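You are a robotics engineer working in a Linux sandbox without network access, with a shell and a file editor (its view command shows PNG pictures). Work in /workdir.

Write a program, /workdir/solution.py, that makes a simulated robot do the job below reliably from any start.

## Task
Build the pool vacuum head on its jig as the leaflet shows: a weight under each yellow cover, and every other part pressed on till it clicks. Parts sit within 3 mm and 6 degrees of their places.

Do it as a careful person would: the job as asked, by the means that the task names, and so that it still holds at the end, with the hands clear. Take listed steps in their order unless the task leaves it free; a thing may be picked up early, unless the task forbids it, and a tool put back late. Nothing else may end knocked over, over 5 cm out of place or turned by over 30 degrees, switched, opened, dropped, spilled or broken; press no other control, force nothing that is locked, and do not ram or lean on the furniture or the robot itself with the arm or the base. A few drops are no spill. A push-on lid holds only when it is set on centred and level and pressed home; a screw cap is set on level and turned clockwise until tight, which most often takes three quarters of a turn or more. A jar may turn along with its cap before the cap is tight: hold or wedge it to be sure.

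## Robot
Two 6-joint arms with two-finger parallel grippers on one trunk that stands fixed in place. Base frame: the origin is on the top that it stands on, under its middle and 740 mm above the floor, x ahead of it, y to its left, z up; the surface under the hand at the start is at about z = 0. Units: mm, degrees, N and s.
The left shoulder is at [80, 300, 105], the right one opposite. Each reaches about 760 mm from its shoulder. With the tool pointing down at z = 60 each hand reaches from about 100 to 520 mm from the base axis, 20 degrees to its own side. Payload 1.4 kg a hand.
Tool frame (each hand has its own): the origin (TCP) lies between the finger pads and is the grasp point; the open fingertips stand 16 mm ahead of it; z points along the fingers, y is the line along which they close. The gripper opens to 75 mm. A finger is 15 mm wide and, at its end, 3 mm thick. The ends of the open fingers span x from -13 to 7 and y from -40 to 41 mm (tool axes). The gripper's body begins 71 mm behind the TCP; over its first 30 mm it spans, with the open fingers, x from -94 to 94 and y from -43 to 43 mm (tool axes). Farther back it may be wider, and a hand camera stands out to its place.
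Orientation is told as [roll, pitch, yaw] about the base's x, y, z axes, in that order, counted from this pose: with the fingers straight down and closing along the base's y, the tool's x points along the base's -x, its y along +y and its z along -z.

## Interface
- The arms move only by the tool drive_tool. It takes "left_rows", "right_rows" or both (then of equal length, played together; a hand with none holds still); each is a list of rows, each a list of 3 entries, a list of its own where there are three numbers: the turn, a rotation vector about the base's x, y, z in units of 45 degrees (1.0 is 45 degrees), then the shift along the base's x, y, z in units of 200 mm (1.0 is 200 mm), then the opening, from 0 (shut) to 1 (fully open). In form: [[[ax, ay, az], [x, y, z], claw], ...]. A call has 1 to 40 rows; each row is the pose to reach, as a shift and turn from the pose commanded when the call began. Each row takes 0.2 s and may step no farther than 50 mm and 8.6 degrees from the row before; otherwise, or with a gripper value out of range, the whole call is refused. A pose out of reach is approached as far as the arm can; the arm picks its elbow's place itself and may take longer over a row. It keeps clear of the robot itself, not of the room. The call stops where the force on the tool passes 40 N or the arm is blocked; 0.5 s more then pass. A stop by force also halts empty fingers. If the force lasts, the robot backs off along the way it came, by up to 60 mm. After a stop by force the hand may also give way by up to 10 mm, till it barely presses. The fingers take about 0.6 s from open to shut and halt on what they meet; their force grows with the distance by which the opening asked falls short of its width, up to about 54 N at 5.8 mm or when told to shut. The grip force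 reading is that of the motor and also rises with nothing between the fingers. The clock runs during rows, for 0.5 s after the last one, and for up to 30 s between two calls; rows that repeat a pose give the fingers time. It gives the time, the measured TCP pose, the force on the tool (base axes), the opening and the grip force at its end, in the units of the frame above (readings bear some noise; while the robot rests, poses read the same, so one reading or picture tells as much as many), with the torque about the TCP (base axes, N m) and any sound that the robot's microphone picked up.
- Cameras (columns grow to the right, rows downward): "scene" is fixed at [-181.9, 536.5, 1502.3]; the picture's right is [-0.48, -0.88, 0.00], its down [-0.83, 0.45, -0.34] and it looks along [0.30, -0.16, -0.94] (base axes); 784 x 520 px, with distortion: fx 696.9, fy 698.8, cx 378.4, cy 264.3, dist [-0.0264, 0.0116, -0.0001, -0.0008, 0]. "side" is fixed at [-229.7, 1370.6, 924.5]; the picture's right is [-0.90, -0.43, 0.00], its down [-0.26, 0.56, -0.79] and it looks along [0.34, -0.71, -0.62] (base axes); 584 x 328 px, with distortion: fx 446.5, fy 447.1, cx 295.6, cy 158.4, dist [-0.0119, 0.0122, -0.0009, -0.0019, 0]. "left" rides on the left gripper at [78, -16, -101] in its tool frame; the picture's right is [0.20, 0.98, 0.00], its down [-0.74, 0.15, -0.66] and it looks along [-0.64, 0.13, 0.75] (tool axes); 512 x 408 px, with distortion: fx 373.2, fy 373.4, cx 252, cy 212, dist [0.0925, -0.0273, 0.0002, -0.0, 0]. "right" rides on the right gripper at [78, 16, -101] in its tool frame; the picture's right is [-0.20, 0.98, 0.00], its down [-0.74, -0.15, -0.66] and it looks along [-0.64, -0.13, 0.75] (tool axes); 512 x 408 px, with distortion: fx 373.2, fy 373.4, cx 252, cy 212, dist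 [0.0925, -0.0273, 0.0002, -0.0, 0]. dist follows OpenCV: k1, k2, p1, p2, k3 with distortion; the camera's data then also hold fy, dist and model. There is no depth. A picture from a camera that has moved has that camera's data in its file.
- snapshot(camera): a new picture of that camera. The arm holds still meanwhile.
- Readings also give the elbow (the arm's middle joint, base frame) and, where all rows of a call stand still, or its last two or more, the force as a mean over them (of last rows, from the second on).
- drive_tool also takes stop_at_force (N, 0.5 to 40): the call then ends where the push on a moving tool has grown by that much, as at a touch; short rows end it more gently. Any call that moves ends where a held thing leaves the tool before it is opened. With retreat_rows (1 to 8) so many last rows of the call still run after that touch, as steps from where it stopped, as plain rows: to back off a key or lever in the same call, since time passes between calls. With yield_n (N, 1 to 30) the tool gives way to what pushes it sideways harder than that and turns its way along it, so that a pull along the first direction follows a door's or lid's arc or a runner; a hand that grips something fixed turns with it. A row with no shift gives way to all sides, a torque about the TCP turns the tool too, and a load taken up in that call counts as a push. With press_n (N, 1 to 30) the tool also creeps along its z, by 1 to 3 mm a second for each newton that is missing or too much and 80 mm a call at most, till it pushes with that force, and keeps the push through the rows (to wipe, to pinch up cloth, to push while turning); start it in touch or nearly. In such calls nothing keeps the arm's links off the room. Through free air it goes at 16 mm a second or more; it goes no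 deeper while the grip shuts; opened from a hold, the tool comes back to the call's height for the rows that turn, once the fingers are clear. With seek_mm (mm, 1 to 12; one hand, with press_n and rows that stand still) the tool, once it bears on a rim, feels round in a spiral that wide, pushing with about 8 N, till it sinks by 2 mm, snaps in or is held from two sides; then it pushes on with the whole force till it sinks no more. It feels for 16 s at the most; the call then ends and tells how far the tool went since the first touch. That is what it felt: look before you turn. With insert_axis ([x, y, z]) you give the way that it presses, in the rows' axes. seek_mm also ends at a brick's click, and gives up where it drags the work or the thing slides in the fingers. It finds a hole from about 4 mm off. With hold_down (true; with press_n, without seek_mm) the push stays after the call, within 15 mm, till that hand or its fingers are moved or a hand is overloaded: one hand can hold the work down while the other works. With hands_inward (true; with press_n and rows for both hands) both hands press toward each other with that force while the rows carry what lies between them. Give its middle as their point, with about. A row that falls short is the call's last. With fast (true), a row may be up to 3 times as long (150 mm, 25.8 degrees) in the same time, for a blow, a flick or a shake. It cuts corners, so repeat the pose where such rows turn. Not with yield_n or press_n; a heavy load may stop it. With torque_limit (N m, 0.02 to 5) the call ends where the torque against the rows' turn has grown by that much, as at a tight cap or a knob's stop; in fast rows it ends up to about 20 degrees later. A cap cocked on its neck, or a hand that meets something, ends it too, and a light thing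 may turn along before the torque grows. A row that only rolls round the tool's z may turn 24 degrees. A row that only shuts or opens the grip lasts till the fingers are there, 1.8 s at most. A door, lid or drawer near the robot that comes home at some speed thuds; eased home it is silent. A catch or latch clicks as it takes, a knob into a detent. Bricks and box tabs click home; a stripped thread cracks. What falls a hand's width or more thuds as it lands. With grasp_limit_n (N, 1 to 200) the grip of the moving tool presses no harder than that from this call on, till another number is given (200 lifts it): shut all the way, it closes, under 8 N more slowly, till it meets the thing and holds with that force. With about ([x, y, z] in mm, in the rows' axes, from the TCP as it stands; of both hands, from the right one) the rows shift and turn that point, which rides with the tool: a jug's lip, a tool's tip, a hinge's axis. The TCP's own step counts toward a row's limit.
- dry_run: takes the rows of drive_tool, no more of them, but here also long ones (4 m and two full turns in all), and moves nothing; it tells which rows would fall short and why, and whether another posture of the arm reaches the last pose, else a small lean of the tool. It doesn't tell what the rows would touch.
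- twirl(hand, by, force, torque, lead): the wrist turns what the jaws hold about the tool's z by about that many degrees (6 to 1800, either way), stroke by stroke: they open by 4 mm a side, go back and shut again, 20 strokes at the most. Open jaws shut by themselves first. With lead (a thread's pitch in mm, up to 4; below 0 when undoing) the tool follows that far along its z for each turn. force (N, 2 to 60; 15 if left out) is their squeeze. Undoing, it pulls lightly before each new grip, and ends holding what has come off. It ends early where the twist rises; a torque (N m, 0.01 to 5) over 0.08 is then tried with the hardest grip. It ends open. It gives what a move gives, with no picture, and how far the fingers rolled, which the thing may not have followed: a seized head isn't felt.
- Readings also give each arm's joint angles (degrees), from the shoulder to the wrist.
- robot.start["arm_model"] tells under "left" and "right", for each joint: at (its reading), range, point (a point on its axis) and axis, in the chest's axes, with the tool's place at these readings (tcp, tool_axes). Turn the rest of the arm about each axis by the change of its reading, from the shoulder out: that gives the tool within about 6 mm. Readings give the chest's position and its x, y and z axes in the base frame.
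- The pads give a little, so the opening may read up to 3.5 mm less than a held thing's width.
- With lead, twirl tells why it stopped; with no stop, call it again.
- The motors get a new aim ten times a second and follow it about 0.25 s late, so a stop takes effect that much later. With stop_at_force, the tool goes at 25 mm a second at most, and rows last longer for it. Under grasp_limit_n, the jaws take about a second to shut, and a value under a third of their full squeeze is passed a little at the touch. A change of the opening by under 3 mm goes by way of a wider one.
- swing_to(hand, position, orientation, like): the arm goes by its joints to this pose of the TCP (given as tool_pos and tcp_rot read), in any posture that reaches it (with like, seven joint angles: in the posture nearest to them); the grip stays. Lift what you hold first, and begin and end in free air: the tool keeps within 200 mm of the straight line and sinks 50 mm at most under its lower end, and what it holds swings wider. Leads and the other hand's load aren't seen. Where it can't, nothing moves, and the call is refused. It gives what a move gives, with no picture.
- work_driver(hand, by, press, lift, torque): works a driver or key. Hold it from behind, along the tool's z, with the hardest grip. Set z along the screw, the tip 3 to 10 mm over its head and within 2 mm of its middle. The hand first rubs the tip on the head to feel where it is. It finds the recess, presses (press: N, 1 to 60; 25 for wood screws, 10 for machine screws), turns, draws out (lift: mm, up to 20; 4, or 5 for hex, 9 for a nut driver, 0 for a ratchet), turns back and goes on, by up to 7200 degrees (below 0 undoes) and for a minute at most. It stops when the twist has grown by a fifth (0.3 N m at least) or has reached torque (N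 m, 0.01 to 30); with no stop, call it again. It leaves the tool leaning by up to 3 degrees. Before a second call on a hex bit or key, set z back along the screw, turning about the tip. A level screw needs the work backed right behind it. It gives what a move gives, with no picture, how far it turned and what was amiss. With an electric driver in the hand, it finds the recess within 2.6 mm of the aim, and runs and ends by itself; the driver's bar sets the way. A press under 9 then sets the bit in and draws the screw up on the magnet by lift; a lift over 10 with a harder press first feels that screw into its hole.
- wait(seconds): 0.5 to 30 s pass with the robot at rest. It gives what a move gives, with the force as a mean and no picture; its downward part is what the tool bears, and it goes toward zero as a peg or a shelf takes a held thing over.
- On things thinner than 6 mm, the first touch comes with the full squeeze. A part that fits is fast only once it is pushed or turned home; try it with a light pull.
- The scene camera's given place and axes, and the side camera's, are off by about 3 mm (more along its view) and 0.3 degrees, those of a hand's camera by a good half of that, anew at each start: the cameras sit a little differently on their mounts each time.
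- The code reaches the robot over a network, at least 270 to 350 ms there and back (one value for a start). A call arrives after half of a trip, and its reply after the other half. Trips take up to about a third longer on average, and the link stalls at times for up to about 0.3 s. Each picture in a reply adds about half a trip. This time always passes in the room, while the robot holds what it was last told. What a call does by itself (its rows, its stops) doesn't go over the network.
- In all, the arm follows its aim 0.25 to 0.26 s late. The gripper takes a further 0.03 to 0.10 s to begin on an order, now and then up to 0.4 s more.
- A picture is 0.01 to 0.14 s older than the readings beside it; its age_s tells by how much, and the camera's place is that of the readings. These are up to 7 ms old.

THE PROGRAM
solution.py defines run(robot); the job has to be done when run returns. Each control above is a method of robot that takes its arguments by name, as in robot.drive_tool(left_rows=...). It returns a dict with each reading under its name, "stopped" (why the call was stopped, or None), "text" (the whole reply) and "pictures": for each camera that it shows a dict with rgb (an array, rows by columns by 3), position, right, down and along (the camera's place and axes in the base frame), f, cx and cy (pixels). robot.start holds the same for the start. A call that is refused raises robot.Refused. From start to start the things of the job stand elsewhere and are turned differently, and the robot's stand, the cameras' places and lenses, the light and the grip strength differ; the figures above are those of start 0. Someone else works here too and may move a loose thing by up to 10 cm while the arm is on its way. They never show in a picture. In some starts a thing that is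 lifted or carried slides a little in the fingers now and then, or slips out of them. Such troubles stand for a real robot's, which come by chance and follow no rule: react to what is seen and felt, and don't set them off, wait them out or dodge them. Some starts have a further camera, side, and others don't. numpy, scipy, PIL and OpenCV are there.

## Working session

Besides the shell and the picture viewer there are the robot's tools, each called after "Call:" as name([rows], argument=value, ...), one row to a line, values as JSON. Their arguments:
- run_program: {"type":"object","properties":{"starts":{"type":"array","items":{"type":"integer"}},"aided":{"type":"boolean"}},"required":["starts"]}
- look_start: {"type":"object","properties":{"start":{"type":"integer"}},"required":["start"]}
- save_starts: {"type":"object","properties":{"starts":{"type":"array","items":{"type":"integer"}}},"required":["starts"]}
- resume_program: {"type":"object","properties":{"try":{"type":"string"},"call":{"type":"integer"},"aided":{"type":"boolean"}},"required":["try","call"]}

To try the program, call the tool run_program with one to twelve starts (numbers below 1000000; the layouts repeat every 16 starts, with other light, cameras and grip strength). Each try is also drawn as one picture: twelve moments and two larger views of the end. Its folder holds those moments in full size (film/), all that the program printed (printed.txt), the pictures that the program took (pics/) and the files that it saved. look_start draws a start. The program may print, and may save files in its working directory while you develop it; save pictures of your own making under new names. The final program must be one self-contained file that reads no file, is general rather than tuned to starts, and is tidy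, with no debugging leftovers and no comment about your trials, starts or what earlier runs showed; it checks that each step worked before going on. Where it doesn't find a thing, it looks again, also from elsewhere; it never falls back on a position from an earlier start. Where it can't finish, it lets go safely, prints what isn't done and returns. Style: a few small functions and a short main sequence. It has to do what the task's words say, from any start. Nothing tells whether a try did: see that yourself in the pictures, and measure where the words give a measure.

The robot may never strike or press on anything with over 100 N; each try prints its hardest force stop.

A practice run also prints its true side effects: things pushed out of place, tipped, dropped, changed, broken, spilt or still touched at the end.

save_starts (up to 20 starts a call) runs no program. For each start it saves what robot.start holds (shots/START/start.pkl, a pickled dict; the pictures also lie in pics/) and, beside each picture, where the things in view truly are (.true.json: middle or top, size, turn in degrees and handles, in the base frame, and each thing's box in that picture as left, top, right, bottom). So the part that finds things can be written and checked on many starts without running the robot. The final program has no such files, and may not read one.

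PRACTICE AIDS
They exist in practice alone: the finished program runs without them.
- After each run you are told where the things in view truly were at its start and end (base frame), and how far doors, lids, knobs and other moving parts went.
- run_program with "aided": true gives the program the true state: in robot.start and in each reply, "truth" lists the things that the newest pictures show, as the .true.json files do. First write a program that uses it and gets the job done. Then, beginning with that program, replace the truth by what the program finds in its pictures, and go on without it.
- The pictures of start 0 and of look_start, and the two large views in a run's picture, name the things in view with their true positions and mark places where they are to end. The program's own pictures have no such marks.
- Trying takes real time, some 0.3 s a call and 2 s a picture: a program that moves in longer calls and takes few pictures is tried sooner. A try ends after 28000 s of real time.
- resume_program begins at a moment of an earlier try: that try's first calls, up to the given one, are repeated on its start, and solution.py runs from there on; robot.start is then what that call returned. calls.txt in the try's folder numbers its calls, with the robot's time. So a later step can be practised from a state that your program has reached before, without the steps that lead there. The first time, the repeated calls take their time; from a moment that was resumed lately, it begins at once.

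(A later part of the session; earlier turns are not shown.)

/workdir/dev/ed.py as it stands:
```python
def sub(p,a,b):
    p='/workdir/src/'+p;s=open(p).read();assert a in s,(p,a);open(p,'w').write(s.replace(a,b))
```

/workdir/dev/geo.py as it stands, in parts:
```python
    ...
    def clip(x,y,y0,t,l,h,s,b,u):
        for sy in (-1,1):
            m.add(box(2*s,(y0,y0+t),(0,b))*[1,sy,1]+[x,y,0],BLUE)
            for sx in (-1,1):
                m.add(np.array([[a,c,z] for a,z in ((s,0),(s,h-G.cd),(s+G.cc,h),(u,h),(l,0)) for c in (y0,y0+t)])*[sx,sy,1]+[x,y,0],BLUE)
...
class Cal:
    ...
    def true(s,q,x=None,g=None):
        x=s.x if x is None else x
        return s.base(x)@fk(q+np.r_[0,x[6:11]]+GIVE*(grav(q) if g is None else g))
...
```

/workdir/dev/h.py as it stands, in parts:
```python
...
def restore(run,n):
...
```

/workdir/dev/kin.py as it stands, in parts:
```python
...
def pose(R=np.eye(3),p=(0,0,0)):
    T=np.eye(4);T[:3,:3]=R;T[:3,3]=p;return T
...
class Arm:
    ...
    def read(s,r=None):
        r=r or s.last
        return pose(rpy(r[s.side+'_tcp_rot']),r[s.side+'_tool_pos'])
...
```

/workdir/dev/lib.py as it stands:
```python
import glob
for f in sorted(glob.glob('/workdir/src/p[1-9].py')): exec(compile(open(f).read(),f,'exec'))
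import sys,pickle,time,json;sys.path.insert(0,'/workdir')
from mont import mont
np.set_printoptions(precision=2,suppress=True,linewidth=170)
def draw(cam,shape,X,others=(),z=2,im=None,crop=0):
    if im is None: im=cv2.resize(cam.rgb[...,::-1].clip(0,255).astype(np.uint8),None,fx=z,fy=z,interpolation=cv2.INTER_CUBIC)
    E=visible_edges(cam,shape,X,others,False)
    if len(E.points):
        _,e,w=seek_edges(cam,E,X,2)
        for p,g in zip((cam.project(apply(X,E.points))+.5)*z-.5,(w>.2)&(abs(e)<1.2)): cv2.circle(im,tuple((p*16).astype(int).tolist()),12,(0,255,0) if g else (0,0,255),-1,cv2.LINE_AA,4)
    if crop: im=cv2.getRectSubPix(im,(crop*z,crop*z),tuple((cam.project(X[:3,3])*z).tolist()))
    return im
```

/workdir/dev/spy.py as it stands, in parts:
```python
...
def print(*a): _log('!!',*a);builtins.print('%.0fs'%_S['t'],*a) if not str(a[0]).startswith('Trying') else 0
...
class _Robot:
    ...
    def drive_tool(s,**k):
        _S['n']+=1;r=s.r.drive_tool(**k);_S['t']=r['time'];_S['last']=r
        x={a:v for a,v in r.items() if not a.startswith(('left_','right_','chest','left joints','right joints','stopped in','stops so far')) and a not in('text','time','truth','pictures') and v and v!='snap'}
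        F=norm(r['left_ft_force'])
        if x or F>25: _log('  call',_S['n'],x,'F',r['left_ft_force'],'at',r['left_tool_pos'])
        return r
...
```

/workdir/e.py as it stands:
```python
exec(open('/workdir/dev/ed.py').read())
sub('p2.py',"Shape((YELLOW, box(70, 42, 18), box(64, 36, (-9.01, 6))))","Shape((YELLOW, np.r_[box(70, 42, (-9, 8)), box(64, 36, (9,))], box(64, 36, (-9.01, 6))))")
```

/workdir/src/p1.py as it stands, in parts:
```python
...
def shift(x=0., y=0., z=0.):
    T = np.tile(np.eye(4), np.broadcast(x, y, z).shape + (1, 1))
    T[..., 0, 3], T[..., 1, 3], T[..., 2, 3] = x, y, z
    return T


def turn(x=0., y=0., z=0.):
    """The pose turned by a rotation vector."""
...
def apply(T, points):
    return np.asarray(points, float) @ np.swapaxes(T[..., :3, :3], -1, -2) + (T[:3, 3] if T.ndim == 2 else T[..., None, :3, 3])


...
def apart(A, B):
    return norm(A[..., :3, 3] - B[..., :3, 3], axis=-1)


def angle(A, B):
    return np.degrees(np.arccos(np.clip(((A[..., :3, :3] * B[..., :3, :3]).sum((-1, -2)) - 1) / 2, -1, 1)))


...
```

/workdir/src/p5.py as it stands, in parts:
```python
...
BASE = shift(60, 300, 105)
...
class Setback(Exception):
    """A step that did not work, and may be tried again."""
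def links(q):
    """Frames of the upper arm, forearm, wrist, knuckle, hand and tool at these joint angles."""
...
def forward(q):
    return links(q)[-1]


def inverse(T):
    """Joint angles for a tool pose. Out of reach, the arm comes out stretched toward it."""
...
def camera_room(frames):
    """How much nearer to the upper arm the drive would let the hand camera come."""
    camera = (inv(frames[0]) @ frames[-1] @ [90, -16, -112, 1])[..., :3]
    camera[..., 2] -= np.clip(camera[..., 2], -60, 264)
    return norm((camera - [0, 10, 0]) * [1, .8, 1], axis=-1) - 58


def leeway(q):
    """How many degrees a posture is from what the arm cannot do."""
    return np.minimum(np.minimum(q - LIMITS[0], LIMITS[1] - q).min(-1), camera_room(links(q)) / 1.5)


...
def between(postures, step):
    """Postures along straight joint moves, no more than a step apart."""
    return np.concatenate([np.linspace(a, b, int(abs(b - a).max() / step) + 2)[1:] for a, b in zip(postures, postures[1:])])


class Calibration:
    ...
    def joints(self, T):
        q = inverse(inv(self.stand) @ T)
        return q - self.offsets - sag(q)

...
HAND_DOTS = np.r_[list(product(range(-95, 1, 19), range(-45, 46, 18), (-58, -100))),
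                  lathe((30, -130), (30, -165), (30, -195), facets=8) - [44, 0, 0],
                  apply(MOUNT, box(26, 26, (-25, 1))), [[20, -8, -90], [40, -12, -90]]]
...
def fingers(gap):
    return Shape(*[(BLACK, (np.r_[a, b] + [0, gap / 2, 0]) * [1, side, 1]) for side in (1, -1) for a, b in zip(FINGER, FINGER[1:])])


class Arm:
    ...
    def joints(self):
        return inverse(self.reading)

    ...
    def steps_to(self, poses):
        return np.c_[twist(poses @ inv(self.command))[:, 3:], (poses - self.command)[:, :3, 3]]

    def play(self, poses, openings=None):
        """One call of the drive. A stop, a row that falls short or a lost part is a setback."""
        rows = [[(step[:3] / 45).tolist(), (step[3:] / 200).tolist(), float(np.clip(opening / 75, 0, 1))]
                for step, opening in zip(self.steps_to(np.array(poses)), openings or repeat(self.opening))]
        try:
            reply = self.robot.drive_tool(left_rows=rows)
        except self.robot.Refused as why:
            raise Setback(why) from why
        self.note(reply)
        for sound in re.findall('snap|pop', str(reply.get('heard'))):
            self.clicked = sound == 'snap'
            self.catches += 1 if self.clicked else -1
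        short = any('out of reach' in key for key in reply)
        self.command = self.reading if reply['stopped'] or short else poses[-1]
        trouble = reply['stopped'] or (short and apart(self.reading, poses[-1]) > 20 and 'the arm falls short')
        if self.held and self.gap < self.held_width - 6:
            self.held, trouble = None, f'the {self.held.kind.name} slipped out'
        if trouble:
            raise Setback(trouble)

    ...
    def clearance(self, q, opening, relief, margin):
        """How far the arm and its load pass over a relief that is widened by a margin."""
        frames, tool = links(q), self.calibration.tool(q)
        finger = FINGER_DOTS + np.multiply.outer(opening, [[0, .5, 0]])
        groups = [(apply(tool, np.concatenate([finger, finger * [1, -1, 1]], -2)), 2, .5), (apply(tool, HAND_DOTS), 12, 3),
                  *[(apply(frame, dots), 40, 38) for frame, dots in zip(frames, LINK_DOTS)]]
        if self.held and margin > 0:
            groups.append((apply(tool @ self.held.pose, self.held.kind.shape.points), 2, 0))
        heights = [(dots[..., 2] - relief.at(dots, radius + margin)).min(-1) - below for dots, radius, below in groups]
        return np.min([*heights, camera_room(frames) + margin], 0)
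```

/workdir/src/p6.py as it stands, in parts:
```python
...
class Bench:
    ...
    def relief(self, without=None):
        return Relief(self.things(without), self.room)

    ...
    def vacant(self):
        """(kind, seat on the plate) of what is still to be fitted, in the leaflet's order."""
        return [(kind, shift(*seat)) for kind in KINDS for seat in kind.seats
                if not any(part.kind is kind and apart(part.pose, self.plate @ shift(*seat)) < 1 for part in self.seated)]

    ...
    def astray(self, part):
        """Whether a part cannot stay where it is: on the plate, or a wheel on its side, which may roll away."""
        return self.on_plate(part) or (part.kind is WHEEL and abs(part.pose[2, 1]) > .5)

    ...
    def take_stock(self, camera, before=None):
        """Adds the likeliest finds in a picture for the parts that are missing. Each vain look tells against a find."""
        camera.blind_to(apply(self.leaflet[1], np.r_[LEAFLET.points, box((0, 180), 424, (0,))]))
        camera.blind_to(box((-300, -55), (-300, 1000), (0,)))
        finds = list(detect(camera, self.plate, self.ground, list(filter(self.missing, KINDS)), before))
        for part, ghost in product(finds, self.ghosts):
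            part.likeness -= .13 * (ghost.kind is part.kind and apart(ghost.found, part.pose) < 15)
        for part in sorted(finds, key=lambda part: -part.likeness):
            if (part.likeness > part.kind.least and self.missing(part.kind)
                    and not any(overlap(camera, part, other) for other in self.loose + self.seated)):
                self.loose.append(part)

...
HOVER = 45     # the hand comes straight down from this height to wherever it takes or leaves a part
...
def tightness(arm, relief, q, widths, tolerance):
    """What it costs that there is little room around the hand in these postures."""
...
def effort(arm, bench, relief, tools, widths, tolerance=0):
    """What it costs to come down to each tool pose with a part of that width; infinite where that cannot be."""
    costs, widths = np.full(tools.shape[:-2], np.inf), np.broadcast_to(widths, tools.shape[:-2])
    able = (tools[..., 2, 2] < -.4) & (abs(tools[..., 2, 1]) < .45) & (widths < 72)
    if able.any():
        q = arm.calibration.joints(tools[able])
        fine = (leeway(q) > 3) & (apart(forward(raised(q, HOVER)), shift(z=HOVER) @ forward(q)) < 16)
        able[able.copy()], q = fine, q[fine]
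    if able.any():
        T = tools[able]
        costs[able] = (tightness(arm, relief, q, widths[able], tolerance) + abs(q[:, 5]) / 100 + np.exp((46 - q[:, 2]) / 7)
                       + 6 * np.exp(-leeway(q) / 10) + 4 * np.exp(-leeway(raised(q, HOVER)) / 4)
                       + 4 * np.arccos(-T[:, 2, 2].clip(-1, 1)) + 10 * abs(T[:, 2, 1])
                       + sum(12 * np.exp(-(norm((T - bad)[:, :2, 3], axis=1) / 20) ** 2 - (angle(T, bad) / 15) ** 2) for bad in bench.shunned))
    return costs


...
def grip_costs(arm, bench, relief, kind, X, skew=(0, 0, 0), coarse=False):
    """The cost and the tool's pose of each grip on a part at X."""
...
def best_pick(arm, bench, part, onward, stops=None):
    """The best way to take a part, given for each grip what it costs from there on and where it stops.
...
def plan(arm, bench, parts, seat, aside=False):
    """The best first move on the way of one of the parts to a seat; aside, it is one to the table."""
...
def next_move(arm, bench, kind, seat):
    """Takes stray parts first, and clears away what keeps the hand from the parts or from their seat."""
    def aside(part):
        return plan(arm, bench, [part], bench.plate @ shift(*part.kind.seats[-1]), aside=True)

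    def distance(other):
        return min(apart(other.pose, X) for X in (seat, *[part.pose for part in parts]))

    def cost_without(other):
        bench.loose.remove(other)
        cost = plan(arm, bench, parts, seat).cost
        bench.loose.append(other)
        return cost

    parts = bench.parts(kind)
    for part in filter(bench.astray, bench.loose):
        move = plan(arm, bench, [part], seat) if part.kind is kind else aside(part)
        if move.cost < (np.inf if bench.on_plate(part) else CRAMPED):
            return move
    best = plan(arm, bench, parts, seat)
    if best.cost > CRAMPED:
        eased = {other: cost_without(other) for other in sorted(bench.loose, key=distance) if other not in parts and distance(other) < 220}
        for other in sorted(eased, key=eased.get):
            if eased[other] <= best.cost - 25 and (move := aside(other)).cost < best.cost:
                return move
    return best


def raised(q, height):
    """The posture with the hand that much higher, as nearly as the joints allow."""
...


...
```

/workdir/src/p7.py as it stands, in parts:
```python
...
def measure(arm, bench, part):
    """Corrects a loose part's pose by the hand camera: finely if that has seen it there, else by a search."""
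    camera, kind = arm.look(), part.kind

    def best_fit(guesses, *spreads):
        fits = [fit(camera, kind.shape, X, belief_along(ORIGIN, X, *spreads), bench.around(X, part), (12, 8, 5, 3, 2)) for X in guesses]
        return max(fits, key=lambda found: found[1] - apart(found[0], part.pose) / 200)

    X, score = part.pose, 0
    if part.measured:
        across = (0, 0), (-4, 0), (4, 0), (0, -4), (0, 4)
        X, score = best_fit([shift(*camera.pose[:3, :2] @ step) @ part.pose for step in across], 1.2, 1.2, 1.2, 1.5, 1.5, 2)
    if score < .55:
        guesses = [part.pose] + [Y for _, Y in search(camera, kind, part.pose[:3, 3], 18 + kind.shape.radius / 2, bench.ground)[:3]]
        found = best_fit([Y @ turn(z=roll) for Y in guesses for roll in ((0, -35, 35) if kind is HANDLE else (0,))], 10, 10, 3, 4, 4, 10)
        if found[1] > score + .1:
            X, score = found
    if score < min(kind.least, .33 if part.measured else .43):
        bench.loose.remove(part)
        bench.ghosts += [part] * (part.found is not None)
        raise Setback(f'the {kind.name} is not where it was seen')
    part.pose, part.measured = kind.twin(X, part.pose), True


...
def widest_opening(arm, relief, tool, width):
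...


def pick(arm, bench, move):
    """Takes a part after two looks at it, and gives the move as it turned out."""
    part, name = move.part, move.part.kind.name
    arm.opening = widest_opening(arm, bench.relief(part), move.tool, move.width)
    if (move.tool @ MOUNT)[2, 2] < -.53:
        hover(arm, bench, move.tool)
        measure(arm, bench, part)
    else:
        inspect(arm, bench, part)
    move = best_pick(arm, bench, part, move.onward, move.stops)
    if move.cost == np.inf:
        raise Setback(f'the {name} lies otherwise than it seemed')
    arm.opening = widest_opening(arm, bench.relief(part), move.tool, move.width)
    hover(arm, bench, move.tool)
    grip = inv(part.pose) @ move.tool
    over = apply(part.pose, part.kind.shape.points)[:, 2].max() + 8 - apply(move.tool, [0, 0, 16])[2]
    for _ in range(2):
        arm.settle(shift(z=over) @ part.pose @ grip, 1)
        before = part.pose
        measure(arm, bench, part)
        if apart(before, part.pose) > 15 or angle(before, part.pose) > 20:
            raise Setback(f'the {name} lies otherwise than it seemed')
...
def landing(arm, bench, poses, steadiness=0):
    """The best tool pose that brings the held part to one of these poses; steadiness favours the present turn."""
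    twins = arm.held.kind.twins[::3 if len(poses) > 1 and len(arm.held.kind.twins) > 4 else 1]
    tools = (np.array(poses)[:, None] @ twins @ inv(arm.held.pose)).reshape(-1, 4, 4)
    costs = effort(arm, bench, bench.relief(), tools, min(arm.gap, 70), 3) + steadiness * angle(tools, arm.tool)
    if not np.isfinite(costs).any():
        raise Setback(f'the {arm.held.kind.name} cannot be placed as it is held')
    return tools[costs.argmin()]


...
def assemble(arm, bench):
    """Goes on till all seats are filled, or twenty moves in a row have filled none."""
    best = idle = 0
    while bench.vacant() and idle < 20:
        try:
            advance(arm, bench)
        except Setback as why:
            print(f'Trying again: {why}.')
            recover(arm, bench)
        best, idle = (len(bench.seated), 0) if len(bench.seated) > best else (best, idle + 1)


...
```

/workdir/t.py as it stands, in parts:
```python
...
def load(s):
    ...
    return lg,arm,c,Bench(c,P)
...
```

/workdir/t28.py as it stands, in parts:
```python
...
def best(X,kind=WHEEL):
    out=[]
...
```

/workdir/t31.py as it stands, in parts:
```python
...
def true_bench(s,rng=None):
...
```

View /workdir/v/a.png

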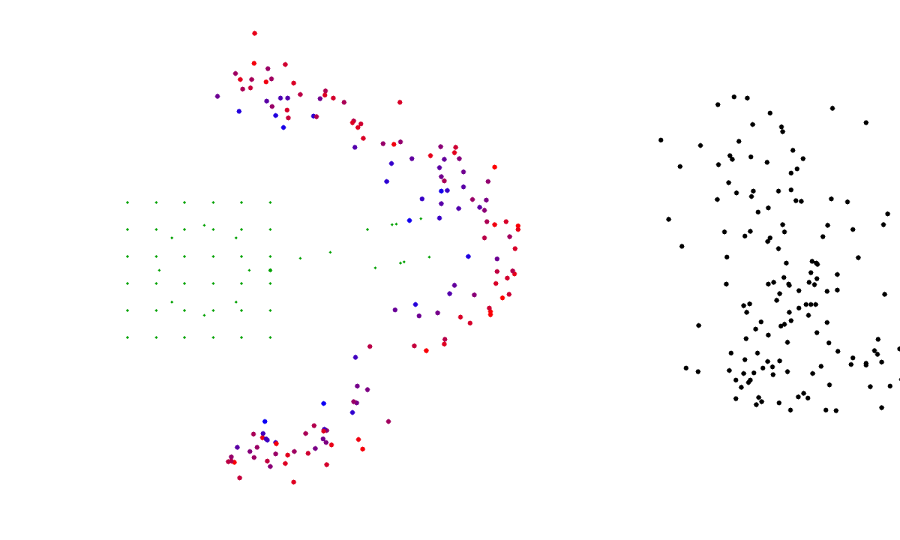

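```bash
cd /workdir; cat > t53.py <<'E'
exec(open('dev/h.py').read())
bad,good,edge=pickle.load(open('guard2.pkl','rb'))
cr=lambda T:camera_room(links(inverse(T)))
print('camera_room of bad',np.percentile(cr(bad),[0,10,50,90]).round(), 'good',np.percentile(cr(good),[0,1,10]).round())
def room(p,T,each=False):
    H=p[0];S=p[1:].reshape(-1,4)
    c=apply(T,S[:,:3])-[60,300,0];c[...,2]-=np.clip(c[...,2],0,H)
    d=norm(c,axis=-1)-S[:,3]
    return d if each else d.min(-1)
sub=good[::4]
for S0 in ([[85,-16,-105,70],[-30,0,-60,120]],[[85,-16,-105,70],[-30,0,-60,120],[0,0,0,80]],[[85,-16,-105,70],[-30,30,-60,90],[-30,-30,-60,90],[0,0,0,80]]):
    p0=np.r_[120,np.ravel(S0)].astype(float)
    r=least_squares(lambda p:np.r_[room(p,bad)+1.5,room(p,edge)-1.5,np.minimum(room(p,sub),0),(p-p0)/100],p0,loss='soft_l1',f_scale=2)
    p=r.x;print(p[0].round(),p[1:].reshape(-1,4).round().tolist());print(' bad',np.percentile(room(p,bad),[0,5,25,50,75,95,100]).round(1),'good',np.percentile(room(p,good),[0,.1,1]).round(1),np.bincount(room(p,bad,1).argmin(1)))
    print(' fails',[room(p,forward(np.array(q,float))).round() for q in ([-73,-29,148,61,91,36],[-85,-3,139,65,82,23],[-55,-18,143,66,105,56],[-31,-13,144,74,92,-99],[-72,3,134,70,94,44],[-48,1,133,71,89,-32])])
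E
python t53.py; grep -n -B2 "robot's body" runs/023_start45/out.txt | cut -c1-330 | head -40
```

```text
camera_room of bad [-18.  -9.  23.  92.] good [-16.  -4.  15.]
87.0 [[89.0, -22.0, -84.0, 78.0], [-27.0, 0.0, -55.0, 133.0]]
 bad [-22.1  -8.3  -3.7  -1.    3.1  14.   25.6] good [-19.1 -10.4  -1.3] [62 84]
 fails [np.float64(-11.0), np.float64(8.0), np.float64(-3.0), np.float64(-22.0), np.float64(17.0), np.float64(18.0)]
87.0 [[89.0, -22.0, -84.0, 78.0], [-27.0, 0.0, -55.0, 133.0], [0.0, 0.0, 0.0, 80.0]]
 bad [-22.1  -8.3  -3.7  -1.    3.1  14.   25.6] good [-19.1 -10.4  -1.3] [62 84]
 fails [np.float64(-11.0), np.float64(8.0), np.float64(-3.0), np.float64(-22.0), np.float64(17.0), np.float64(18.0)]
89.0 [[89.0, -22.0, -85.0, 78.0], [0.0, 54.0, -53.0, 79.0], [-21.0, -16.0, -53.0, 117.0], [-10.0, 10.0, 18.0, 96.0]]
 bad [-13.4  -7.4  -3.1  -1.4   1.8  11.6  27. ] good [-10.9  -6.1  -0.3] [62 43 36  5]
 fails [np.float64(-9.0), np.float64(4.0), np.float64(-5.0), np.float64(-17.0), np.float64(4.0), np.float64(19.0)]
137- plan wheel at [111. 389.  19.] like 0.54 cost 18 w 38 skew [0. 0. 0.] q [-73. -29. 148.  61.  91.  36.] stop (array([275.,  24.,  19.]), array([0., 0., 1.]))
138-  #577 m_whe 0.73/5 [-0.7  0.3 -0.3] [ 1.2  0.4 -0.1]
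139:  call 579 {'left hand out of reach, approached as far as the arm can': "row 1 (row 1: the arm would meet the robot's body; short by 6.0 mm and 0.0 degrees)"} F [0.1, 1.7, 0.9] at [123.5, 400.6, 76.2]
140:  call 580 {'left hand out of reach, approached as far as the arm can': "row 1 (row 1: the arm would meet the robot's body; short by 9.0 mm and 0.0 degrees)"} F [0.9, 1.7, 0.6] at [123.5, 400.6, 76.2]
141-  #581 m_whe 0.74/5 [-0.1  0.6 -0.1] [ 0.4  0.1 -0.1]
142:  call 582 {'left hand out of reach, approached as far as the arm can': "row 1 (row 1: the arm would meet the robot's body; short by 10.0 mm and 0.0 degrees)"} F [0.1, 1.0, 1.4] at [123.5, 400.5, 76.2]
143:  call 583 {'left hand out of reach, approached as far as the arm can': "row 1 (row 1: the arm would meet the robot's body; short by 9.0 mm and 0.0 degrees)"} F [0.0, 0.4, 0.8] at [123.5, 400.5, 76.2]
144:  call 584 {'left hand out of reach, approached as far as the arm can': "row 1 (row 1: the arm would meet the robot's body; short by 9.0 mm and 0.0 degrees)"} F [-0.2, 1.6, 0.7] at [123.5, 400.5, 76.1]
--
148- plan wheel at [111. 390.  19.] like 0.54 cost 24 w 38 skew [0. 0. 0.] q [-85.  -3. 139.  65.  82.  23.] stop (array([275.,  24.,  19.]), array([0., 0., 1.]))
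149-  #589 m_whe 0.67/5 [-0.1 -1.1  0.1] [0.  0.  0.1]
150:  call 591 {'left hand out of reach, approached as far as the arm can': "row 1 (row 1: the arm would meet the robot's body; short by 6.0 mm and 0.0 degrees)"} F [0.3, 1.8, 0.8] at [120.7, 407.8, 76.3]
151:  call 592 {'left hand out of reach, approached as far as the arm can': "row 1 (row 1: the arm would meet the robot's body; short by 11.0 mm and 0.0 degrees)"} F [-0.3, 1.4, 0.3] at [120.7, 407.8, 76.2]
--
155- plan wheel at [111. 389.  19.] like 0.54 cost 26 w 38 skew [0. 0. 0.] q [-55. -18. 143.  66. 105.  56.] stop (array([275.,  24.,  19.]), array([0., 0., 1.]))
156-  #597 m_whe 0.81/5 [-1.1  0.3  0.2] [-0.1 -0.   0. ]
157:  call 599 {'left hand out of reach, approached as far as the arm can': "row 2 (row 2: the arm would meet the robot's body; short by 7.0 mm and 0.0 degrees)"} F [-1.4, 0.6, 0.9] at [123.0, 396.7, 65.5]
158:  call 600 {'left hand out of reach, approached as far as the arm can': "row 1 (row 1: the arm would meet the robot's body; short by 10.0 mm and 0.0 degrees)"} F [-0.3, 0.9, 0.1] at [123.0, 396.7, 65.5]
159-  #601 m_whe 0.80/5 [ 0.1  0.2 -0.4] [-0.1 -0.1 -0.1]
160:  call 602 {'left hand out of reach, approached as far as the arm can': "row 1 (row 1: the arm would meet the robot's body; short by 11.0 mm and 0.0 degrees)"} F [-1.1, -0.4, 1.5] at [123.0, 396.7, 65.5]
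161:  call 603 {'left hand out of reach, approached as far as the arm can': "row 1 (row 1: the arm would meet the robot's body; short by 6.0 mm and 0.0 degrees)"} F [-0.5, -0.6, 0.3] at [123.0, 396.6, 65.4]
162:  call 604 {'left hand out of reach, approached as far as the arm can': "row 1 (row 1: the arm would meet the robot's body; short by 11.0 mm and 0.0 degrees)"} F [-0.9, -0.4, 1.0] at [123.0, 396.6, 65.4]
--
166- plan wheel at [110. 389.  18.] like 0.54 cost 29 w 38 skew [0. 0. 0.] q [-31. -13. 144.  74.  92. -99.] stop (array([275.,  24.,  19.]), array([0., 0., 1.]))
167-  #610 m_whe 0.85/5 [ 2.  -1.3 -0.3] [ 0.   0.  -0.4]
168:  call 612 {'left hand out of reach, approached as far as the arm can': "row 2 (row 2: the arm would meet the robot's body; short by 4.0 mm and 0.0 degrees)"} F [-0.1, 0.2, 0.6] at [120.5, 392.9, 63.3]
169:  call 613 {'left hand out of reach, approached as far as the arm can': "row 1 (row 1: the arm would meet the robot's body; short by 7.0 mm and 0.0 degrees)"} F [-0.5, 0.5, 0.4] at [120.5, 392.9, 63.3]
170:  call 614 {'left hand out of reach, approached as far as the arm can': "row 1 (row 1: the arm would meet the robot's body; short by 9.0 mm and 0.0 degrees)"} F [-0.6, -0.8, 0.4] at [120.5, 392.9, 63.3]
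171:  call 615 {'left hand out of reach, approached as far as the arm can': "row 1 (row 1: the arm would meet the robot's body; short by 9.0 mm and 0.0 degrees)"} F [-0.6, -0.1, 1.7] at [120.4, 392.9, 63.3]
172-  #616 m_whe 0.86/5 [-0.4 -0.  -0.3] [0.1 0.1 0. ]
173:  call 617 {'left hand out of reach, approached as far as the arm can': "row 1 (row 1: the arm would meet the robot's body; short by 9.0 mm and 0.0 degrees)"} F [-0.9, -0.5, 0.7] at [120.4, 392.8, 63.3]
174:  call 618 {'left hand out of reach, approached as far as the arm can': "row 1 (row 1: the arm would meet the robot's body; short by 8.0 mm and 0.0 degrees)"} F [-0.3, 0.0, 0.5] at [120.4, 392.8, 63.3]
175:  call 619 {'left hand out of reach, approached as far as the arm can': "row 1 (row 1: the arm would meet the robot's body; short by 10.0 mm and 0.0 degrees)"} F [-0.4, -0.4, 1.0] at [120.4, 392.8, 63.2]
--
178-1185s cpu 210 call 623 survey [0, 0, 0, 0, 0] seated 15
179- plan wheel at [111. 388.  18.] like 0.54 cost 31 w 38 skew [0. 0. 0.] q [-31. -20. 146.  69. 119.  79.] stop (array([275.,  24.,  19.]), array([0., 0., 1.]))
180:  call 625 {'left hand out of reach, approached as far as the arm can': "row 1 (row 1: the arm would meet the robot's body; short by 5.0 mm and 0.0 degrees)"} F [-0.1, 1.0, 0.4] at [126.7, 391.9, 67.2]
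181:  call 626 {'left hand out of reach, approached as far as the arm can': "row 1 (row 1: the arm would meet the robot's body; short by 8.0 mm and 0.0 degrees)"} F [-1.2, 1.5, 1.6] at [126.7, 391.9, 67.2]
182-  #627 m_whe 0.88/5 [-1.3  1.1  1.3] [-0.  -0.1  0.4]
183:  call 628 {'left hand out of reach, approached as far as the arm can': "row 1 (row 1: the arm would meet the robot's body; short by 8.0 mm and 0.0 degrees)"} F [-1.4, 0.9, 1.6] at [126.7, 391.8, 67.1]
```

```bash
cd /workdir; cat > t53.py <<'E'
exec(open('dev/h.py').read())
bad,good,edge=pickle.load(open('guard2.pkl','rb'))
def loc(T): return turn(z=inverse(T)[...,0])@inv(BASE)@T
sub=good[::5];B,E_,S_,G=map(loc,(bad,edge,sub,good))
F=np.array([[-73,-29,148,61,91,36],[-85,-3,139,65,82,23],[-55,-18,143,66,105,56],[-31,-13,144,74,92,-99],[-72,3,134,70,94,44],[-48,1,133,71,89,-32]],float)
def mk(nh,nb):
    def room(p,T,each=False):
        Hs=p[:4*nh].reshape(-1,4);Bs=p[4*nh:].reshape(-1,4)
        c=apply(T,Hs[:,:3])
        d=norm(c[...,None,:]-Bs[:,:3],axis=-1)-Hs[:,3:]-Bs[:,3]
        d=d.reshape(*d.shape[:-2],-1)
        return d if each else d.min(-1)
    return room
rng=np.random.default_rng(0)
for H0,B0 in (([[85,-16,-105,25],[-20,0,-55,70]],[[20,0,0,55],[0,0,-70,55]]),([[85,-16,-105,25],[-20,25,-55,50],[-20,-25,-55,50]],[[20,0,0,55],[0,0,-70,55]]),([[85,-16,-105,25],[-20,25,-55,50],[-20,-25,-55,50],[-10,0,0,40]],[[20,20,0,45],[20,-20,0,45],[0,0,-70,55]])):
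    room=mk(len(H0),len(B0));best=None
    for k in range(4):
        p0=np.r_[np.ravel(H0),np.ravel(B0)].astype(float)
        r=least_squares(lambda p:np.r_[room(p,B)+1.5,room(p,E_)-1.5,np.minimum(room(p,S_),0),(p-p0)/30],p0+rng.normal(size=len(p0))*8*(k>0),loss='soft_l1',f_scale=2,max_nfev=60)
        if best is None or r.cost<best.cost: best=r
    p=best.x;print(p.reshape(-1,4).round().tolist());print(' bad',np.percentile(room(p,B),[0,5,25,50,75,95,100]).round(1),'good',np.percentile(room(p,G),[0,.1,1]).round(1),np.bincount(room(p,B,1).argmin(1)))
    for h in (0,20,45): print(' fails',h,room(p,loc(forward(raised(F,h)))).round())
E
python t53.py
```

```text
[[72.0, -23.0, -97.0, 15.0], [-28.0, -1.0, -56.0, 55.0], [27.0, -2.0, 23.0, 38.0], [33.0, -5.0, -11.0, 47.0]]
 bad [-21.9  -6.9  -3.6  -0.9   1.9  12.8  26.4] good [-19.   -9.9  -0.9] [33 29  7 77]
 fails 0 [-11.  11.  -1. -21.  19.  19.]
 fails 20 [-10.   8.  -1. -22.  17.  18.]
 fails 45 [ -4.  10.   5. -16.  19.  22.]
[[77.0, -29.0, -88.0, 41.0], [-2.0, 40.0, -58.0, 45.0], [-15.0, -21.0, -60.0, 68.0], [21.0, -10.0, -2.0, 24.0], [107.0, -10.0, -281.0, 195.0]]
 bad [-9.4 -6.4 -3.  -0.9  1.2  9.9 14.2] good [-9.9 -5.9 -1.5] [55  0 40  2 34 15]
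 fails 0 [ -6.  -5.  -3.  -4. -11.   8.]
 fails 20 [-8. 14.  1. -4.  9. 23.]
 fails 45 [-1. 18. 10.  2. 30. 28.]
[[66.0, -21.0, -100.0, 43.0], [-8.0, 43.0, -63.0, 35.0], [-16.0, -36.0, -56.0, 44.0], [-13.0, 12.0, -13.0, 47.0], [34.0, -1.0, 28.0, 8.0], [43.0, -4.0, -2.0, 14.0], [-60.0, 10.0, -176.0, 165.0]]
 bad [-10.7  -5.7  -2.8  -1.1   0.5   9.3  25.6] good [-8.6 -4.3 -0. ] [34 28  0  4 29  1  5 25  5  0  7  8]
 fails 0 [-12. -11. -10. -15.  -4.  10.]
 fails 20 [-5.  1.  3. -3.  7. 21.]
 fails 45 [ 2. 11.  7.  8. 13. 31.]
```

```bash
cd /workdir; cat > t54.py <<'E'
exec(open('dev/h.py').read())
def loc(T): return turn(z=inverse(T)[...,0])@inv(BASE)@T
def sph(p,nh):
    p=np.array(p,float);Hs,Bs=p[:nh],p[nh:]
    return lambda T:(norm(apply(loc(T),Hs[:,:3])[...,None,:]-Bs[:,:3],axis=-1)-Hs[:,3:]-Bs[:,3]).min((-1,-2))
m2=sph([[77.0, -29.0, -88.0, 41.0], [-2.0, 40.0, -58.0, 45.0], [-15.0, -21.0, -60.0, 68.0], [21.0, -10.0, -2.0, 24.0], [107.0, -10.0, -281.0, 195.0]],3)
m3=sph([[66.0, -21.0, -100.0, 43.0], [-8.0, 43.0, -63.0, 35.0], [-16.0, -36.0, -56.0, 44.0], [-13.0, 12.0, -13.0, 47.0], [34.0, -1.0, 28.0, 8.0], [43.0, -4.0, -2.0, 14.0], [-60.0, 10.0, -176.0, 165.0]],4)
def m1(T,S=np.array([[89,-22,-84,78],[-27,0,-55,133.]])):
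    c=apply(T,S[:,:3])-[60,300,0];c[...,2]-=np.clip(c[...,2],0,87);return (norm(c,axis=-1)-S[:,3]).min(-1)
a,b=restore('023_start45',574);b.shunned=[]
part=min(b.loose,key=lambda p:apart(p.pose,BASE));print(part.pose.round(2)[:3])
k=part.kind;tools=(part.pose@k.twins[:,None]@np.array([g.pose for g in k.grips])).reshape(-1,4,4);w=np.tile([g.width for g in k.grips],len(k.twins))
c=effort(a,b,b.relief(part),tools,w);ok=np.isfinite(c);q=a.calibration.joints(tools[ok]);c=c[ok];w=w[ok]
R=np.array([np.min([m(forward(raised(q,h))) for h in (0,45)],0) for m in (m1,m2,m3)]).T
tot=c+25*np.exp(-R[:,0]/12);seen=set()
for i in np.argsort(tot):
    key=(w[i],*(q[i]/8).round())
    if key in seen: continue
    seen.add(key);print(w[i],q[i].round(),c[i].round(1),tot[i].round(1),R[i].round())
    if len(seen)>14: break
E
python t54.py; sed -n 183,215p runs/023_start45/out.txt | grep -v "call " | cut -c1-200
```

```text
[[ -0.95   0.32   0.04 111.47]
 [ -0.32  -0.94  -0.07 389.07]
 [  0.01  -0.07   1.    18.97]]
38 [-87.  12. 131.  70.  77.  22.] 4.6 6.8 [29. -6.  3.]
38 [-86.   8. 133.  68.  78.  24.] 3.8 6.9 [25. -7.  0.]
38 [-85.   4. 135.  66.  79.  25.] 3.3 7.0 [23. -4.  0.]
38 [-89.  11. 132.  69.  75.  18.] 4.8 7.2 [28. -5.  2.]
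38 [-89.  12. 132.  68.  75.  18.] 4.6 7.4 [26. -8. -1.]
38 [-84.   9. 132.  69.  80.  28.] 4.7 7.5 [27. -8.  1.]
38 [-88.   7. 134.  67.  76.  20.] 4.1 7.5 [24. -5. -1.]
38 [-90.  16. 130.  71.  74.  17.] 5.5 7.5 [31. -8.  2.]
38 [-83.   5. 134.  67.  81.  29.] 4.2 7.5 [24. -6.  1.]
38 [-89.  20. 127.  73.  76.  19.] 6.2 7.8 [ 33. -13.   2.]
38 [-82.   1. 136.  66.  82.  31.] 3.8 7.8 [22. -3.  1.]
38 [-83.  -5. 138.  64.  81.  29.] 2.5 8.3 [18.  1.  1.]
38 [-84.  14. 129.  72.  81.  30.] 6.7 8.4 [32. -9.  4.]
38 [-77.   4. 133.  68.  86.  38.] 5.8 8.8 [25. -7.  3.]
38 [-85.  18. 128.  72.  80.  28.] 7.1 8.9 [ 31. -16.   0.]
 picked None gap 53.7
!! Trying again: the arm falls short.
 plan wheel at [110. 389.  19.] like 0.54 cost 31 w 38 skew [0. 0. 0.] q [-72.   3. 134.  70.  94.  44.] stop (array([275.,  24.,  19.]), array([0., 0., 1.]))
  #635 m_whe 0.61/5 [ 0.2 -0.3 -0.9] [-0.7 -0.2 -0. ]
  #639 m_whe 0.60/5 [0.3 0.1 0.5] [0.7 0.2 0. ]
 picked None gap 61.8
!! Trying again: the arm falls short.
 plan wheel at [110. 389.  19.] like 0.54 cost 31 w 14 skew [-18.  -6.   0.] q [-48.   1. 133.  71.  89. -31.] stop (array([328.,  75.,  19.]), array([0., 0., 1.]))
  #647 m_whe 0.72/5 [ 1.1 -0.   0. ] [-0.4 -0.  -0.1]
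  #651 m_whe 0.75/5 [-0.1 -0.2 -0.7] [ 0.2  0.1 -0.2]
 picked wheel at [111. 389.  18.] like 0.54 cost 31 w 14 skew [-18.  -6.   0.] q [-48.   1. 133.  71.  89. -32.] stop (array([328.,  75.,  19.]), array([0., 0., 1.])) gap 12.2
  #662 held (0.23 0.44) 0.44/28 [-10.4   9.8  -4. ] [10.8  8.3 -1.1]
 put down lags -0.4 -0.6 -0.1 -0.4 0.6 2.0 0.8 -1.0
 plan wheel at [328.  75.  23.] like 1.00 cost 2 w 14 skew [ 0. -0.  0.] q [41. 24. 92. 60. 90. -4.] stop None
  #677 m_whe 0.72/4 [ 3.7  4.2 -3.7] [7.4 8.7 0.7]
  #682 m_whe 0.64/5 [0.7 0.7 0.1] [ 0.7 -0.7  0.5]
 picked wheel at [333.  80.  19.] like 1.00 cost 2 w 14 skew [ 0. -0.  0.] q [39. 28. 87. 64. 89. -5.] stop None gap 13.0
  #689 seat (0.75 0.82) 0.75/2 [0.2 0.4 0.1] [-0.5 -0.   0.2] 0.73/1 [ 1.6 -0.3 -0.7] [ 0.1  0.  -0.3]
  #691 seat (0.76 0.79) 0.76/2 [ 0.  -0.1  0.1] [-0.3 -0.   0.1] 0.69/1 [ 1.5 -0.5 -0.2] [ 0.2  0.  -0.3]
 pressed wheel True [-0.3  0.8 -0.3] lead [ 0.8 -0.3  0.6] lags -1.2 -1.0 0.4 0.2 0.5 0.3 0.4 1.4 0.7 0.2 0.7 0.7 0.8 0.6 0.3 -0.0 0.3 0.1 0.5 0.5 0.2*
 plan hose cuff at [406. 335.  34.] like 0.68 cost 2 w 38 skew [0. 0. 0.] q [-5. 28. 85. 67. 90. -4.] stop None
```

```bash
cd /workdir; cat > e1.py <<'E'
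exec(open('/workdir/dev/ed.py').read())
# A
sub('p6.py',"""        for part in sorted(finds, key=lambda part: -part.likeness):
""","""        for part in sorted(finds, key=lambda part: -part.likeness - .2 * (part.kind is CUFF)):
""")
sub('p6.py','''Each vain look tells against a find."""''','''Each vain look tells against a find.
        The cuff has precedence, since its dark bore looks like the handle."""''')
sub('p7.py',"""    if score < min(kind.least, .33 if part.measured else .43):""",
"""    if score < (.3 if kind is HANDLE and X[2, 2] < .9 else .33 if part.measured else .43):""")
# B
sub('p5.py','''    def play(self, poses, openings=None):
        """One call of the drive. A stop, a row that falls short or a lost part is a setback."""
        rows = [[(step[:3] / 45).tolist(), (step[3:] / 200).tolist(), float(np.clip(opening / 75, 0, 1))]
                for step, opening in zip(self.steps_to(np.array(poses)), openings or repeat(self.opening))]
        try:
            reply = self.robot.drive_tool(left_rows=rows)
''','''    def rows(self, poses, openings=None):
        return [[(step[:3] / 45).tolist(), (step[3:] / 200).tolist(), float(np.clip(opening / 75, 0, 1))]
                for step, opening in zip(self.steps_to(np.array(poses)), openings or repeat(self.opening))]

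    def allowed(self, postures):
        """Whether the drive, which keeps the arm clear of the robot, would let it reach the last of these postures."""
        way = between([self.joints, *postures], 15)
        with suppress(self.robot.Refused):
            return f' {len(way)} (row' not in self.robot.dry_run(left_rows=self.rows(forward(way)))['text']
        return True

    def play(self, poses, openings=None):
        """One call of the drive. A stop, a row that falls short or a lost part is a setback."""
        try:
            reply = self.robot.drive_tool(left_rows=self.rows(poses, openings))
''')
sub('p7.py','''def pick(arm, bench, move):
    """Takes a part after two looks at it, and gives the move as it turned out."""
    part, name = move.part, move.part.kind.name
    arm.opening = widest_opening(arm, bench.relief(part), move.tool, move.width)
''','''def prepare(arm, bench, move):
    """Plans a move anew for the part as it is known now, and sets the opening. Near the arm's base, the drive has to agree."""
    for _ in range(20):
        move = best_pick(arm, bench, move.part, move.onward, move.stops)
        if move.cost == np.inf:
            break
        arm.opening = widest_opening(arm, bench.relief(move.part), move.tool, move.width)
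        q = arm.calibration.joints(move.tool)
        if apart(move.tool, BASE) > 210 or arm.allowed([raised(q, 150), raised(q, HOVER), q]):
            return move
        bench.shunned.append(move.tool)
    raise Setback(f'the {move.part.kind.name} cannot be taken as it lies')


def pick(arm, bench, move):
    """Takes a part after two looks at it, and gives the move as it turned out."""
    part, name = move.part, move.part.kind.name
    move = prepare(arm, bench, move)
''')
sub('p7.py','''    move = best_pick(arm, bench, part, move.onward, move.stops)
    if move.cost == np.inf:
        raise Setback(f'the {name} lies otherwise than it seemed')
    arm.opening = widest_opening(arm, bench.relief(part), move.tool, move.width)
    hover''','''    move = prepare(arm, bench, move)
    hover''')
sub('p7.py','twenty moves','thirty moves');sub('p7.py','idle < 20','idle < 30')
# C
sub('p5.py','(apply(tool, HAND_DOTS), 12, 3)','(apply(tool, HAND_DOTS), 12, 8)')
sub('p7.py','''    costs = effort(arm, bench, bench.relief(), tools, min(arm.gap, 70), 3) + steadiness * angle(tools, arm.tool)
''','''    relief = bench.relief()
    roomy, brushing = (effort(arm, bench, relief, tools, min(arm.gap, 70), tolerance) for tolerance in (0, 3))
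    costs = np.minimum(roomy, brushing + 15) + steadiness * angle(tools, arm.tool)
''')
# E
sub('p6.py','''    for part in filter(bench.astray, bench.loose):
''','''    for part in sorted(filter(bench.astray, bench.loose), key=lambda part: -apart(part.pose, BASE)):
''')
sub('p6.py','Takes stray parts first,','Takes stray parts first, from the farthest on,')
sub('p6.py','''        fine = (leeway(q) > 3) & (apart(forward(raised(q, HOVER)), shift(z=HOVER) @ forward(q)) < 16)
        able[able.copy()], q = fine, q[fine]
    if able.any():
        T = tools[able]
        costs[able] = (tightness(arm, relief, q, widths[able], tolerance) + abs(q[:, 5]) / 100 + np.exp((46 - q[:, 2]) / 7)
                       + 6 * np.exp(-leeway(q) / 10) + 4 * np.exp(-leeway(raised(q, HOVER)) / 4)
                       + 4 * np.arccos(-T[:, 2, 2].clip(-1, 1)) + 10 * abs(T[:, 2, 1])
''','''        over = raised(q, HOVER)
        fine = (leeway(q) > 3) & (apart(forward(over), shift(z=HOVER) @ forward(q)) < 16)
        able[able.copy()], q, over = fine, q[fine], over[fine]
    if able.any():
        costs[able] = tightness(arm, relief, q, widths[able], tolerance)
        fine = np.isfinite(costs[able])
        able[able.copy()], q, over = fine, q[fine], over[fine]
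    if able.any():
        T = tools[able]
        costs[able] += (np.where(arm.clearance(over, np.minimum(widths[able] + 8, 75), relief, .5) < -3, np.inf, 0)
                        + abs(q[:, 5]) / 100 + np.exp((46 - q[:, 2]) / 7) + 6 * np.exp(-leeway(q) / 10) + 4 * np.exp(-leeway(over) / 4)
                        + 4 * np.arccos(-T[:, 2, 2].clip(-1, 1)) + 10 * abs(T[:, 2, 1])
''')
sub('p6.py','''                       + sum(12 * np.exp''','''                        + sum(12 * np.exp''')
E
python e1.py; cat > t55.py <<'E'
exec(open('dev/h.py').read())
for run,n in (('023_start51',19),('023_start51',21),('023_start51',24),('023_start51',27),('023_start51',60),('023_start51',575)):
    a,b=restore(run,n);b.shunned=[];k,s=b.vacant()[0];t=time.process_time()
    m=next_move(a,b,k,b.plate@s);q=a.calibration.joints(m.tool);print(m.part.kind.name,m.part.pose[:3,3].round(),round(m.cost),q.round(),m.width,m.skew.round(),round(time.process_time()-t,1))
E
python t55.py
```

```text
weight [347.  99.   7.] 1 [ 35.  31.  89.  63.  88. -10.] 28.0 [ 0. -0.  0.] 20.8
weight [347.  99.   7.] 1 [ 35.  31.  89.  63.  88. -10.] 28.0 [ 0. -0.  0.] 19.5
weight [347.  99.   7.] 1 [ 35.  31.  89.  63.  88. -10.] 28.0 [ 0. -0.  0.] 18.1
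weight [347.  99.   7.] 1 [ 35.  31.  89.  63.  88. -10.] 28.0 [ 0. -0.  0.] 19.8
weight [240.  30.   7.] 2 [ 63.  19. 107.  58.  88. -72.] 28.0 [-0. -0.  0.] 19.7
wheel [534. 563.  13.] 89 [-35.  48.  63.  42.  70.   4.] 38.0 [ 0. -0.  0.] 50.5
```

```bash
cd /workdir; cat > t56.py <<'E'
exec(open('dev/h.py').read())
def why(a,b,p):
    k=p.kind
    for rel,name in ((b.relief(p),'all'),(b.room,'room')):
        c,t=grip_costs(a,b,rel,k,p.pose);o=np.argsort(c)[:3]
        print('  ',name,[(k.grips[g].width,round(c[g]),a.calibration.joints(t[g]).round().astype(int).tolist()) for g in o if np.isfinite(c[g])])
for n in (19,27,60,93,127):
    a,b=restore('023_start51',n);b.shunned=[]
    for p in b.loose:
        if b.astray(p) and (n==19 or p.pose[1,3]>700):
            m=plan(a,b,[p],b.plate@shift(*p.kind.seats[-1]),aside=True)
            print(n,p.pose[:3,3].round(),p.pose[:3,1].round(2),round(m.cost,1),m.width,m.skew.round(),a.calibration.joints(m.tool).round());why(a,b,p)
E
python t56.py; for s in 3 19 35; do ls shots/$s/pics/*scene.true.json 2>/dev/null; done; python - <<'E'
import json
T=json.load(open('/workdir/shots/3/pics/000_scene.true.json'));T=T if isinstance(T,list) else T['things']
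for t in T:
    if 'wheel' in t['name'] or 'handle' in t['name']: print({k:v for k,v in t.items() if k!='box'})
E
```

```text
19 [535. 565.  15.] [0.32 0.38 0.87] 85.2 38.0 [ 0. -0.  0.] [-36.  36.  93.   7.  67.   0.]
   all [(38, 67, [-35, 44, 73, 32, 68, -4]), (38, 67, [-35, 48, 64, 41, 68, -5]), (38, 67, [-36, 36, 93, 7, 67, 0])]
   room [(38, 67, [-35, 44, 73, 32, 68, -4]), (38, 67, [-35, 48, 64, 41, 68, -5]), (38, 67, [-36, 36, 93, 7, 67, 0])]
19 [551. 761.  15.] [-0.27  0.42  0.87] 87.7 38.0 [0. 0. 0.] [-40.  59.  55.  14. 107.  38.]
   all [(38, 69, [-40, 59, 55, 14, 107, 38]), (38, 70, [-42, 59, 54, 15, 100, 36]), (38, 71, [-43, 62, 46, 23, 97, 36])]
   room [(38, 69, [-40, 59, 55, 14, 107, 38]), (38, 70, [-42, 59, 54, 15, 100, 36]), (38, 71, [-43, 62, 46, 23, 97, 36])]
27 [538. 784.  15.] [-0.29  0.41  0.87] 88.2 38.0 [0. 0. 0.] [-43.  61.  51.  16. 107.  38.]
   all [(38, 70, [-43, 61, 51, 16, 107, 38]), (38, 70, [-44, 61, 50, 17, 100, 36]), (38, 73, [-45, 65, 41, 26, 97, 37])]
   room [(38, 70, [-43, 61, 51, 16, 107, 38]), (38, 70, [-44, 61, 50, 17, 100, 36]), (38, 73, [-45, 65, 41, 26, 97, 37])]
60 [522. 809.  15.] [-0.3   0.4   0.87] 90.8 38.0 [0. 0. 0.] [-47.  64.  44.  20. 100.  36.]
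   all [(38, 71, [-47, 64, 44, 20, 100, 36])]
   room [(38, 71, [-45, 64, 46, 18, 107, 38]), (38, 71, [-47, 64, 44, 20, 100, 36]), (38, 80, [-48, 69, 33, 30, 97, 36])]
93 [508. 836.  15.] [-0.32  0.39  0.87] inf 14.0 [0. 0. 0.] [-36.  82.  17.  89. 148.   5.]
   all []
   room [(38, 75, [-48, 69, 36, 23, 106, 38]), (38, 78, [-49, 70, 34, 25, 99, 36])]
127 [492. 863.  15.] [-0.33  0.37  0.87] inf 14.0 [0. 0. 0.] [-39.  82.  17.  89. 148.   4.]
   all []
   room []
shots/3/pics/000_scene.true.json
{'name': 'vacuum wheel', 'centre': [348.0, 787.0, 18.0], 'size': [30.0, 38.0, 38.0], 'yaw': -76.0, 'tilt': 10, 'foot_top_z': [-4.0, 41.0]}
{'name': 'vacuum wheel', 'centre': [290.0, 573.0, 18.0], 'size': [30.0, 38.0, 38.0], 'yaw': -45.0, 'tilt': 10, 'foot_top_z': [-4.0, 41.0]}
{'name': 'vacuum wheel', 'centre': [141.0, 648.0, 18.0], 'size': [30.0, 38.0, 38.0], 'yaw': 11.0, 'tilt': 10, 'foot_top_z': [-4.0, 41.0]}
{'name': 'vacuum wheel', 'centre': [106.0, 513.0, 18.0], 'size': [30.0, 38.0, 38.0], 'yaw': -78.0, 'tilt': 10, 'foot_top_z': [-4.0, 41.0]}
{'name': 'vacuum wheel', 'centre': [109.0, 764.0, 18.0], 'size': [30.0, 38.0, 38.0], 'yaw': 117.0, 'tilt': 10, 'foot_top_z': [-4.0, 41.0]}
{'name': 'vacuum wheel', 'centre': [530.0, 562.0, 14.0], 'size': [30.0, 38.0, 38.0], 'yaw': -114.0, 'tilt': 79, 'foot_top_z': [-11.0, 40.0]}
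{'name': 'vacuum wheel', 'centre': [416.0, 329.0, 18.0], 'size': [30.0, 38.0, 38.0], 'yaw': -173.0, 'tilt': 10, 'foot_top_z': [-4.0, 41.0]}
{'name': 'vacuum wheel', 'centre': [559.0, 739.0, 14.0], 'size': [30.0, 38.0, 38.0], 'yaw': 162.0, 'tilt': 113, 'foot_top_z': [-11.0, 40.0]}
```

```bash
cd /workdir; cat t16.py | head -30; cat > t57.py <<'E'
from t31 import *
for s in range(16,32):
    a,b=true_bench(s)
    for p in b.loose:
        if b.astray(p):
            m=plan(a,b,[p],b.plate@shift(*p.kind.seats[-1]),aside=True);q=a.calibration.joints(m.tool)
            low=apply(m.tool,fingers(m.width+8).points)[:,2].min()
            print(s-16,p.kind.name,p.pose[:3,3].round(),p.pose[:3,1].round(2),round(m.cost,1),m.width,m.skew.round(),q.round(),'low',low.round(1))
E
python t57.py
```

```text
from t import *
def fake(s):
    P,L=pickle.load(open(f'v/B{s}.pkl','rb'));lg=pickle.load(open(glob.glob(f'runs/01[01]_start{s}/log.pkl')[0],'rb'))
    B=Bench(Camera(lg[0]['pic']),P);B.loose=[Part(KINDS[k],X,l) for k,X,l in L];return Arm(Fake(lg)),B
if __name__=='__main__':
  for s in map(int,sys.argv[1:]):
    arm,B=fake(s);out=[];t=time.time()
    for k in KINDS:
        out.append(k.name[:3])
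        for seat in k.seats:
            S=B.plate@shift(*seat);o=''
            for n in range(5):
                try: m=next_move(arm,B,k,S)
                except Setback as e: o+='FAIL'+str([p.pose[:2,3].round().tolist() for p in B.loose if p.kind is k]);break
                o+=('' if m.part.kind is k else m.part.kind.name[:3])+'%.0f'%m.cost
                if m.stop is None: B.loose.remove(m.part);B.seated.append(Part(k,S));break
                m.part.pose=m.stop;o+='(%d,%d)>'%(m.skew,m.grip.width)
            out.append(o)
    print(s-16,'%.0fs'%(time.time()-t),' '.join(out),flush=True)
0 wheel [385. 777.  15.] [-0.38 -0.33  0.87] 49.2 38.0 [-0.  0.  0.] [-58.  38.  86.   9.  81.   4.] low 3.7
0 wheel [283. 798.  15.] [-0.15  0.48  0.87] 24.0 38.0 [0. 0. 0.] [-59.  41.  77.  30. 121.  40.] low 7.2
3 wheel [523. 561.  15.] [0.27 0.42 0.87] 40.2 38.0 [ 0. -0.  0.] [-37.  52.  53.  54.  63. -10.] low 2.3
3 wheel [551. 738.  15.] [-0.46  0.19  0.87] 100.7 38.0 [0. 0. 0.] [-40.  63.  38.  39. 107.  60.] low -0.8
7 wheel [223. 780.  15.] [-0.39 -0.32  0.87] 35.4 38.0 [-0.  0.  0.] [-61.  59.  42.  74. 110. -52.] low 1.9
9 wheel [316. 588.  15.] [-0.26  0.43  0.87] 24.9 38.0 [0. 0. 0.] [-42.  19. 105.  45. 115.  70.] low 5.8
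10 wheel [180. 721.  15.] [-0.26  0.43  0.87] 23.0 38.0 [0. 0. 0.] [-66.  23. 104.  29. 121.  48.] low 7.3
10 handle [365. 506.  37.] [ 0.54 -0.84  0.  ] 36.9 28.0 [0. 0. 0.] [-35. -12. 132.  26.  88.  -2.] low 52.7
11 wheel [186. 582.  15.] [-0.5  -0.03  0.87] 30.8 38.0 [-0.  0.  0.] [-60.  28.  93.  72.  90. -44.] low 5.9
15 wheel [349. 798.  15.] [-0.36  0.35  0.87] 25.3 38.0 [0. 0. 0.] [-52.  48.  66.  38. 127.  60.] low 2.8
```

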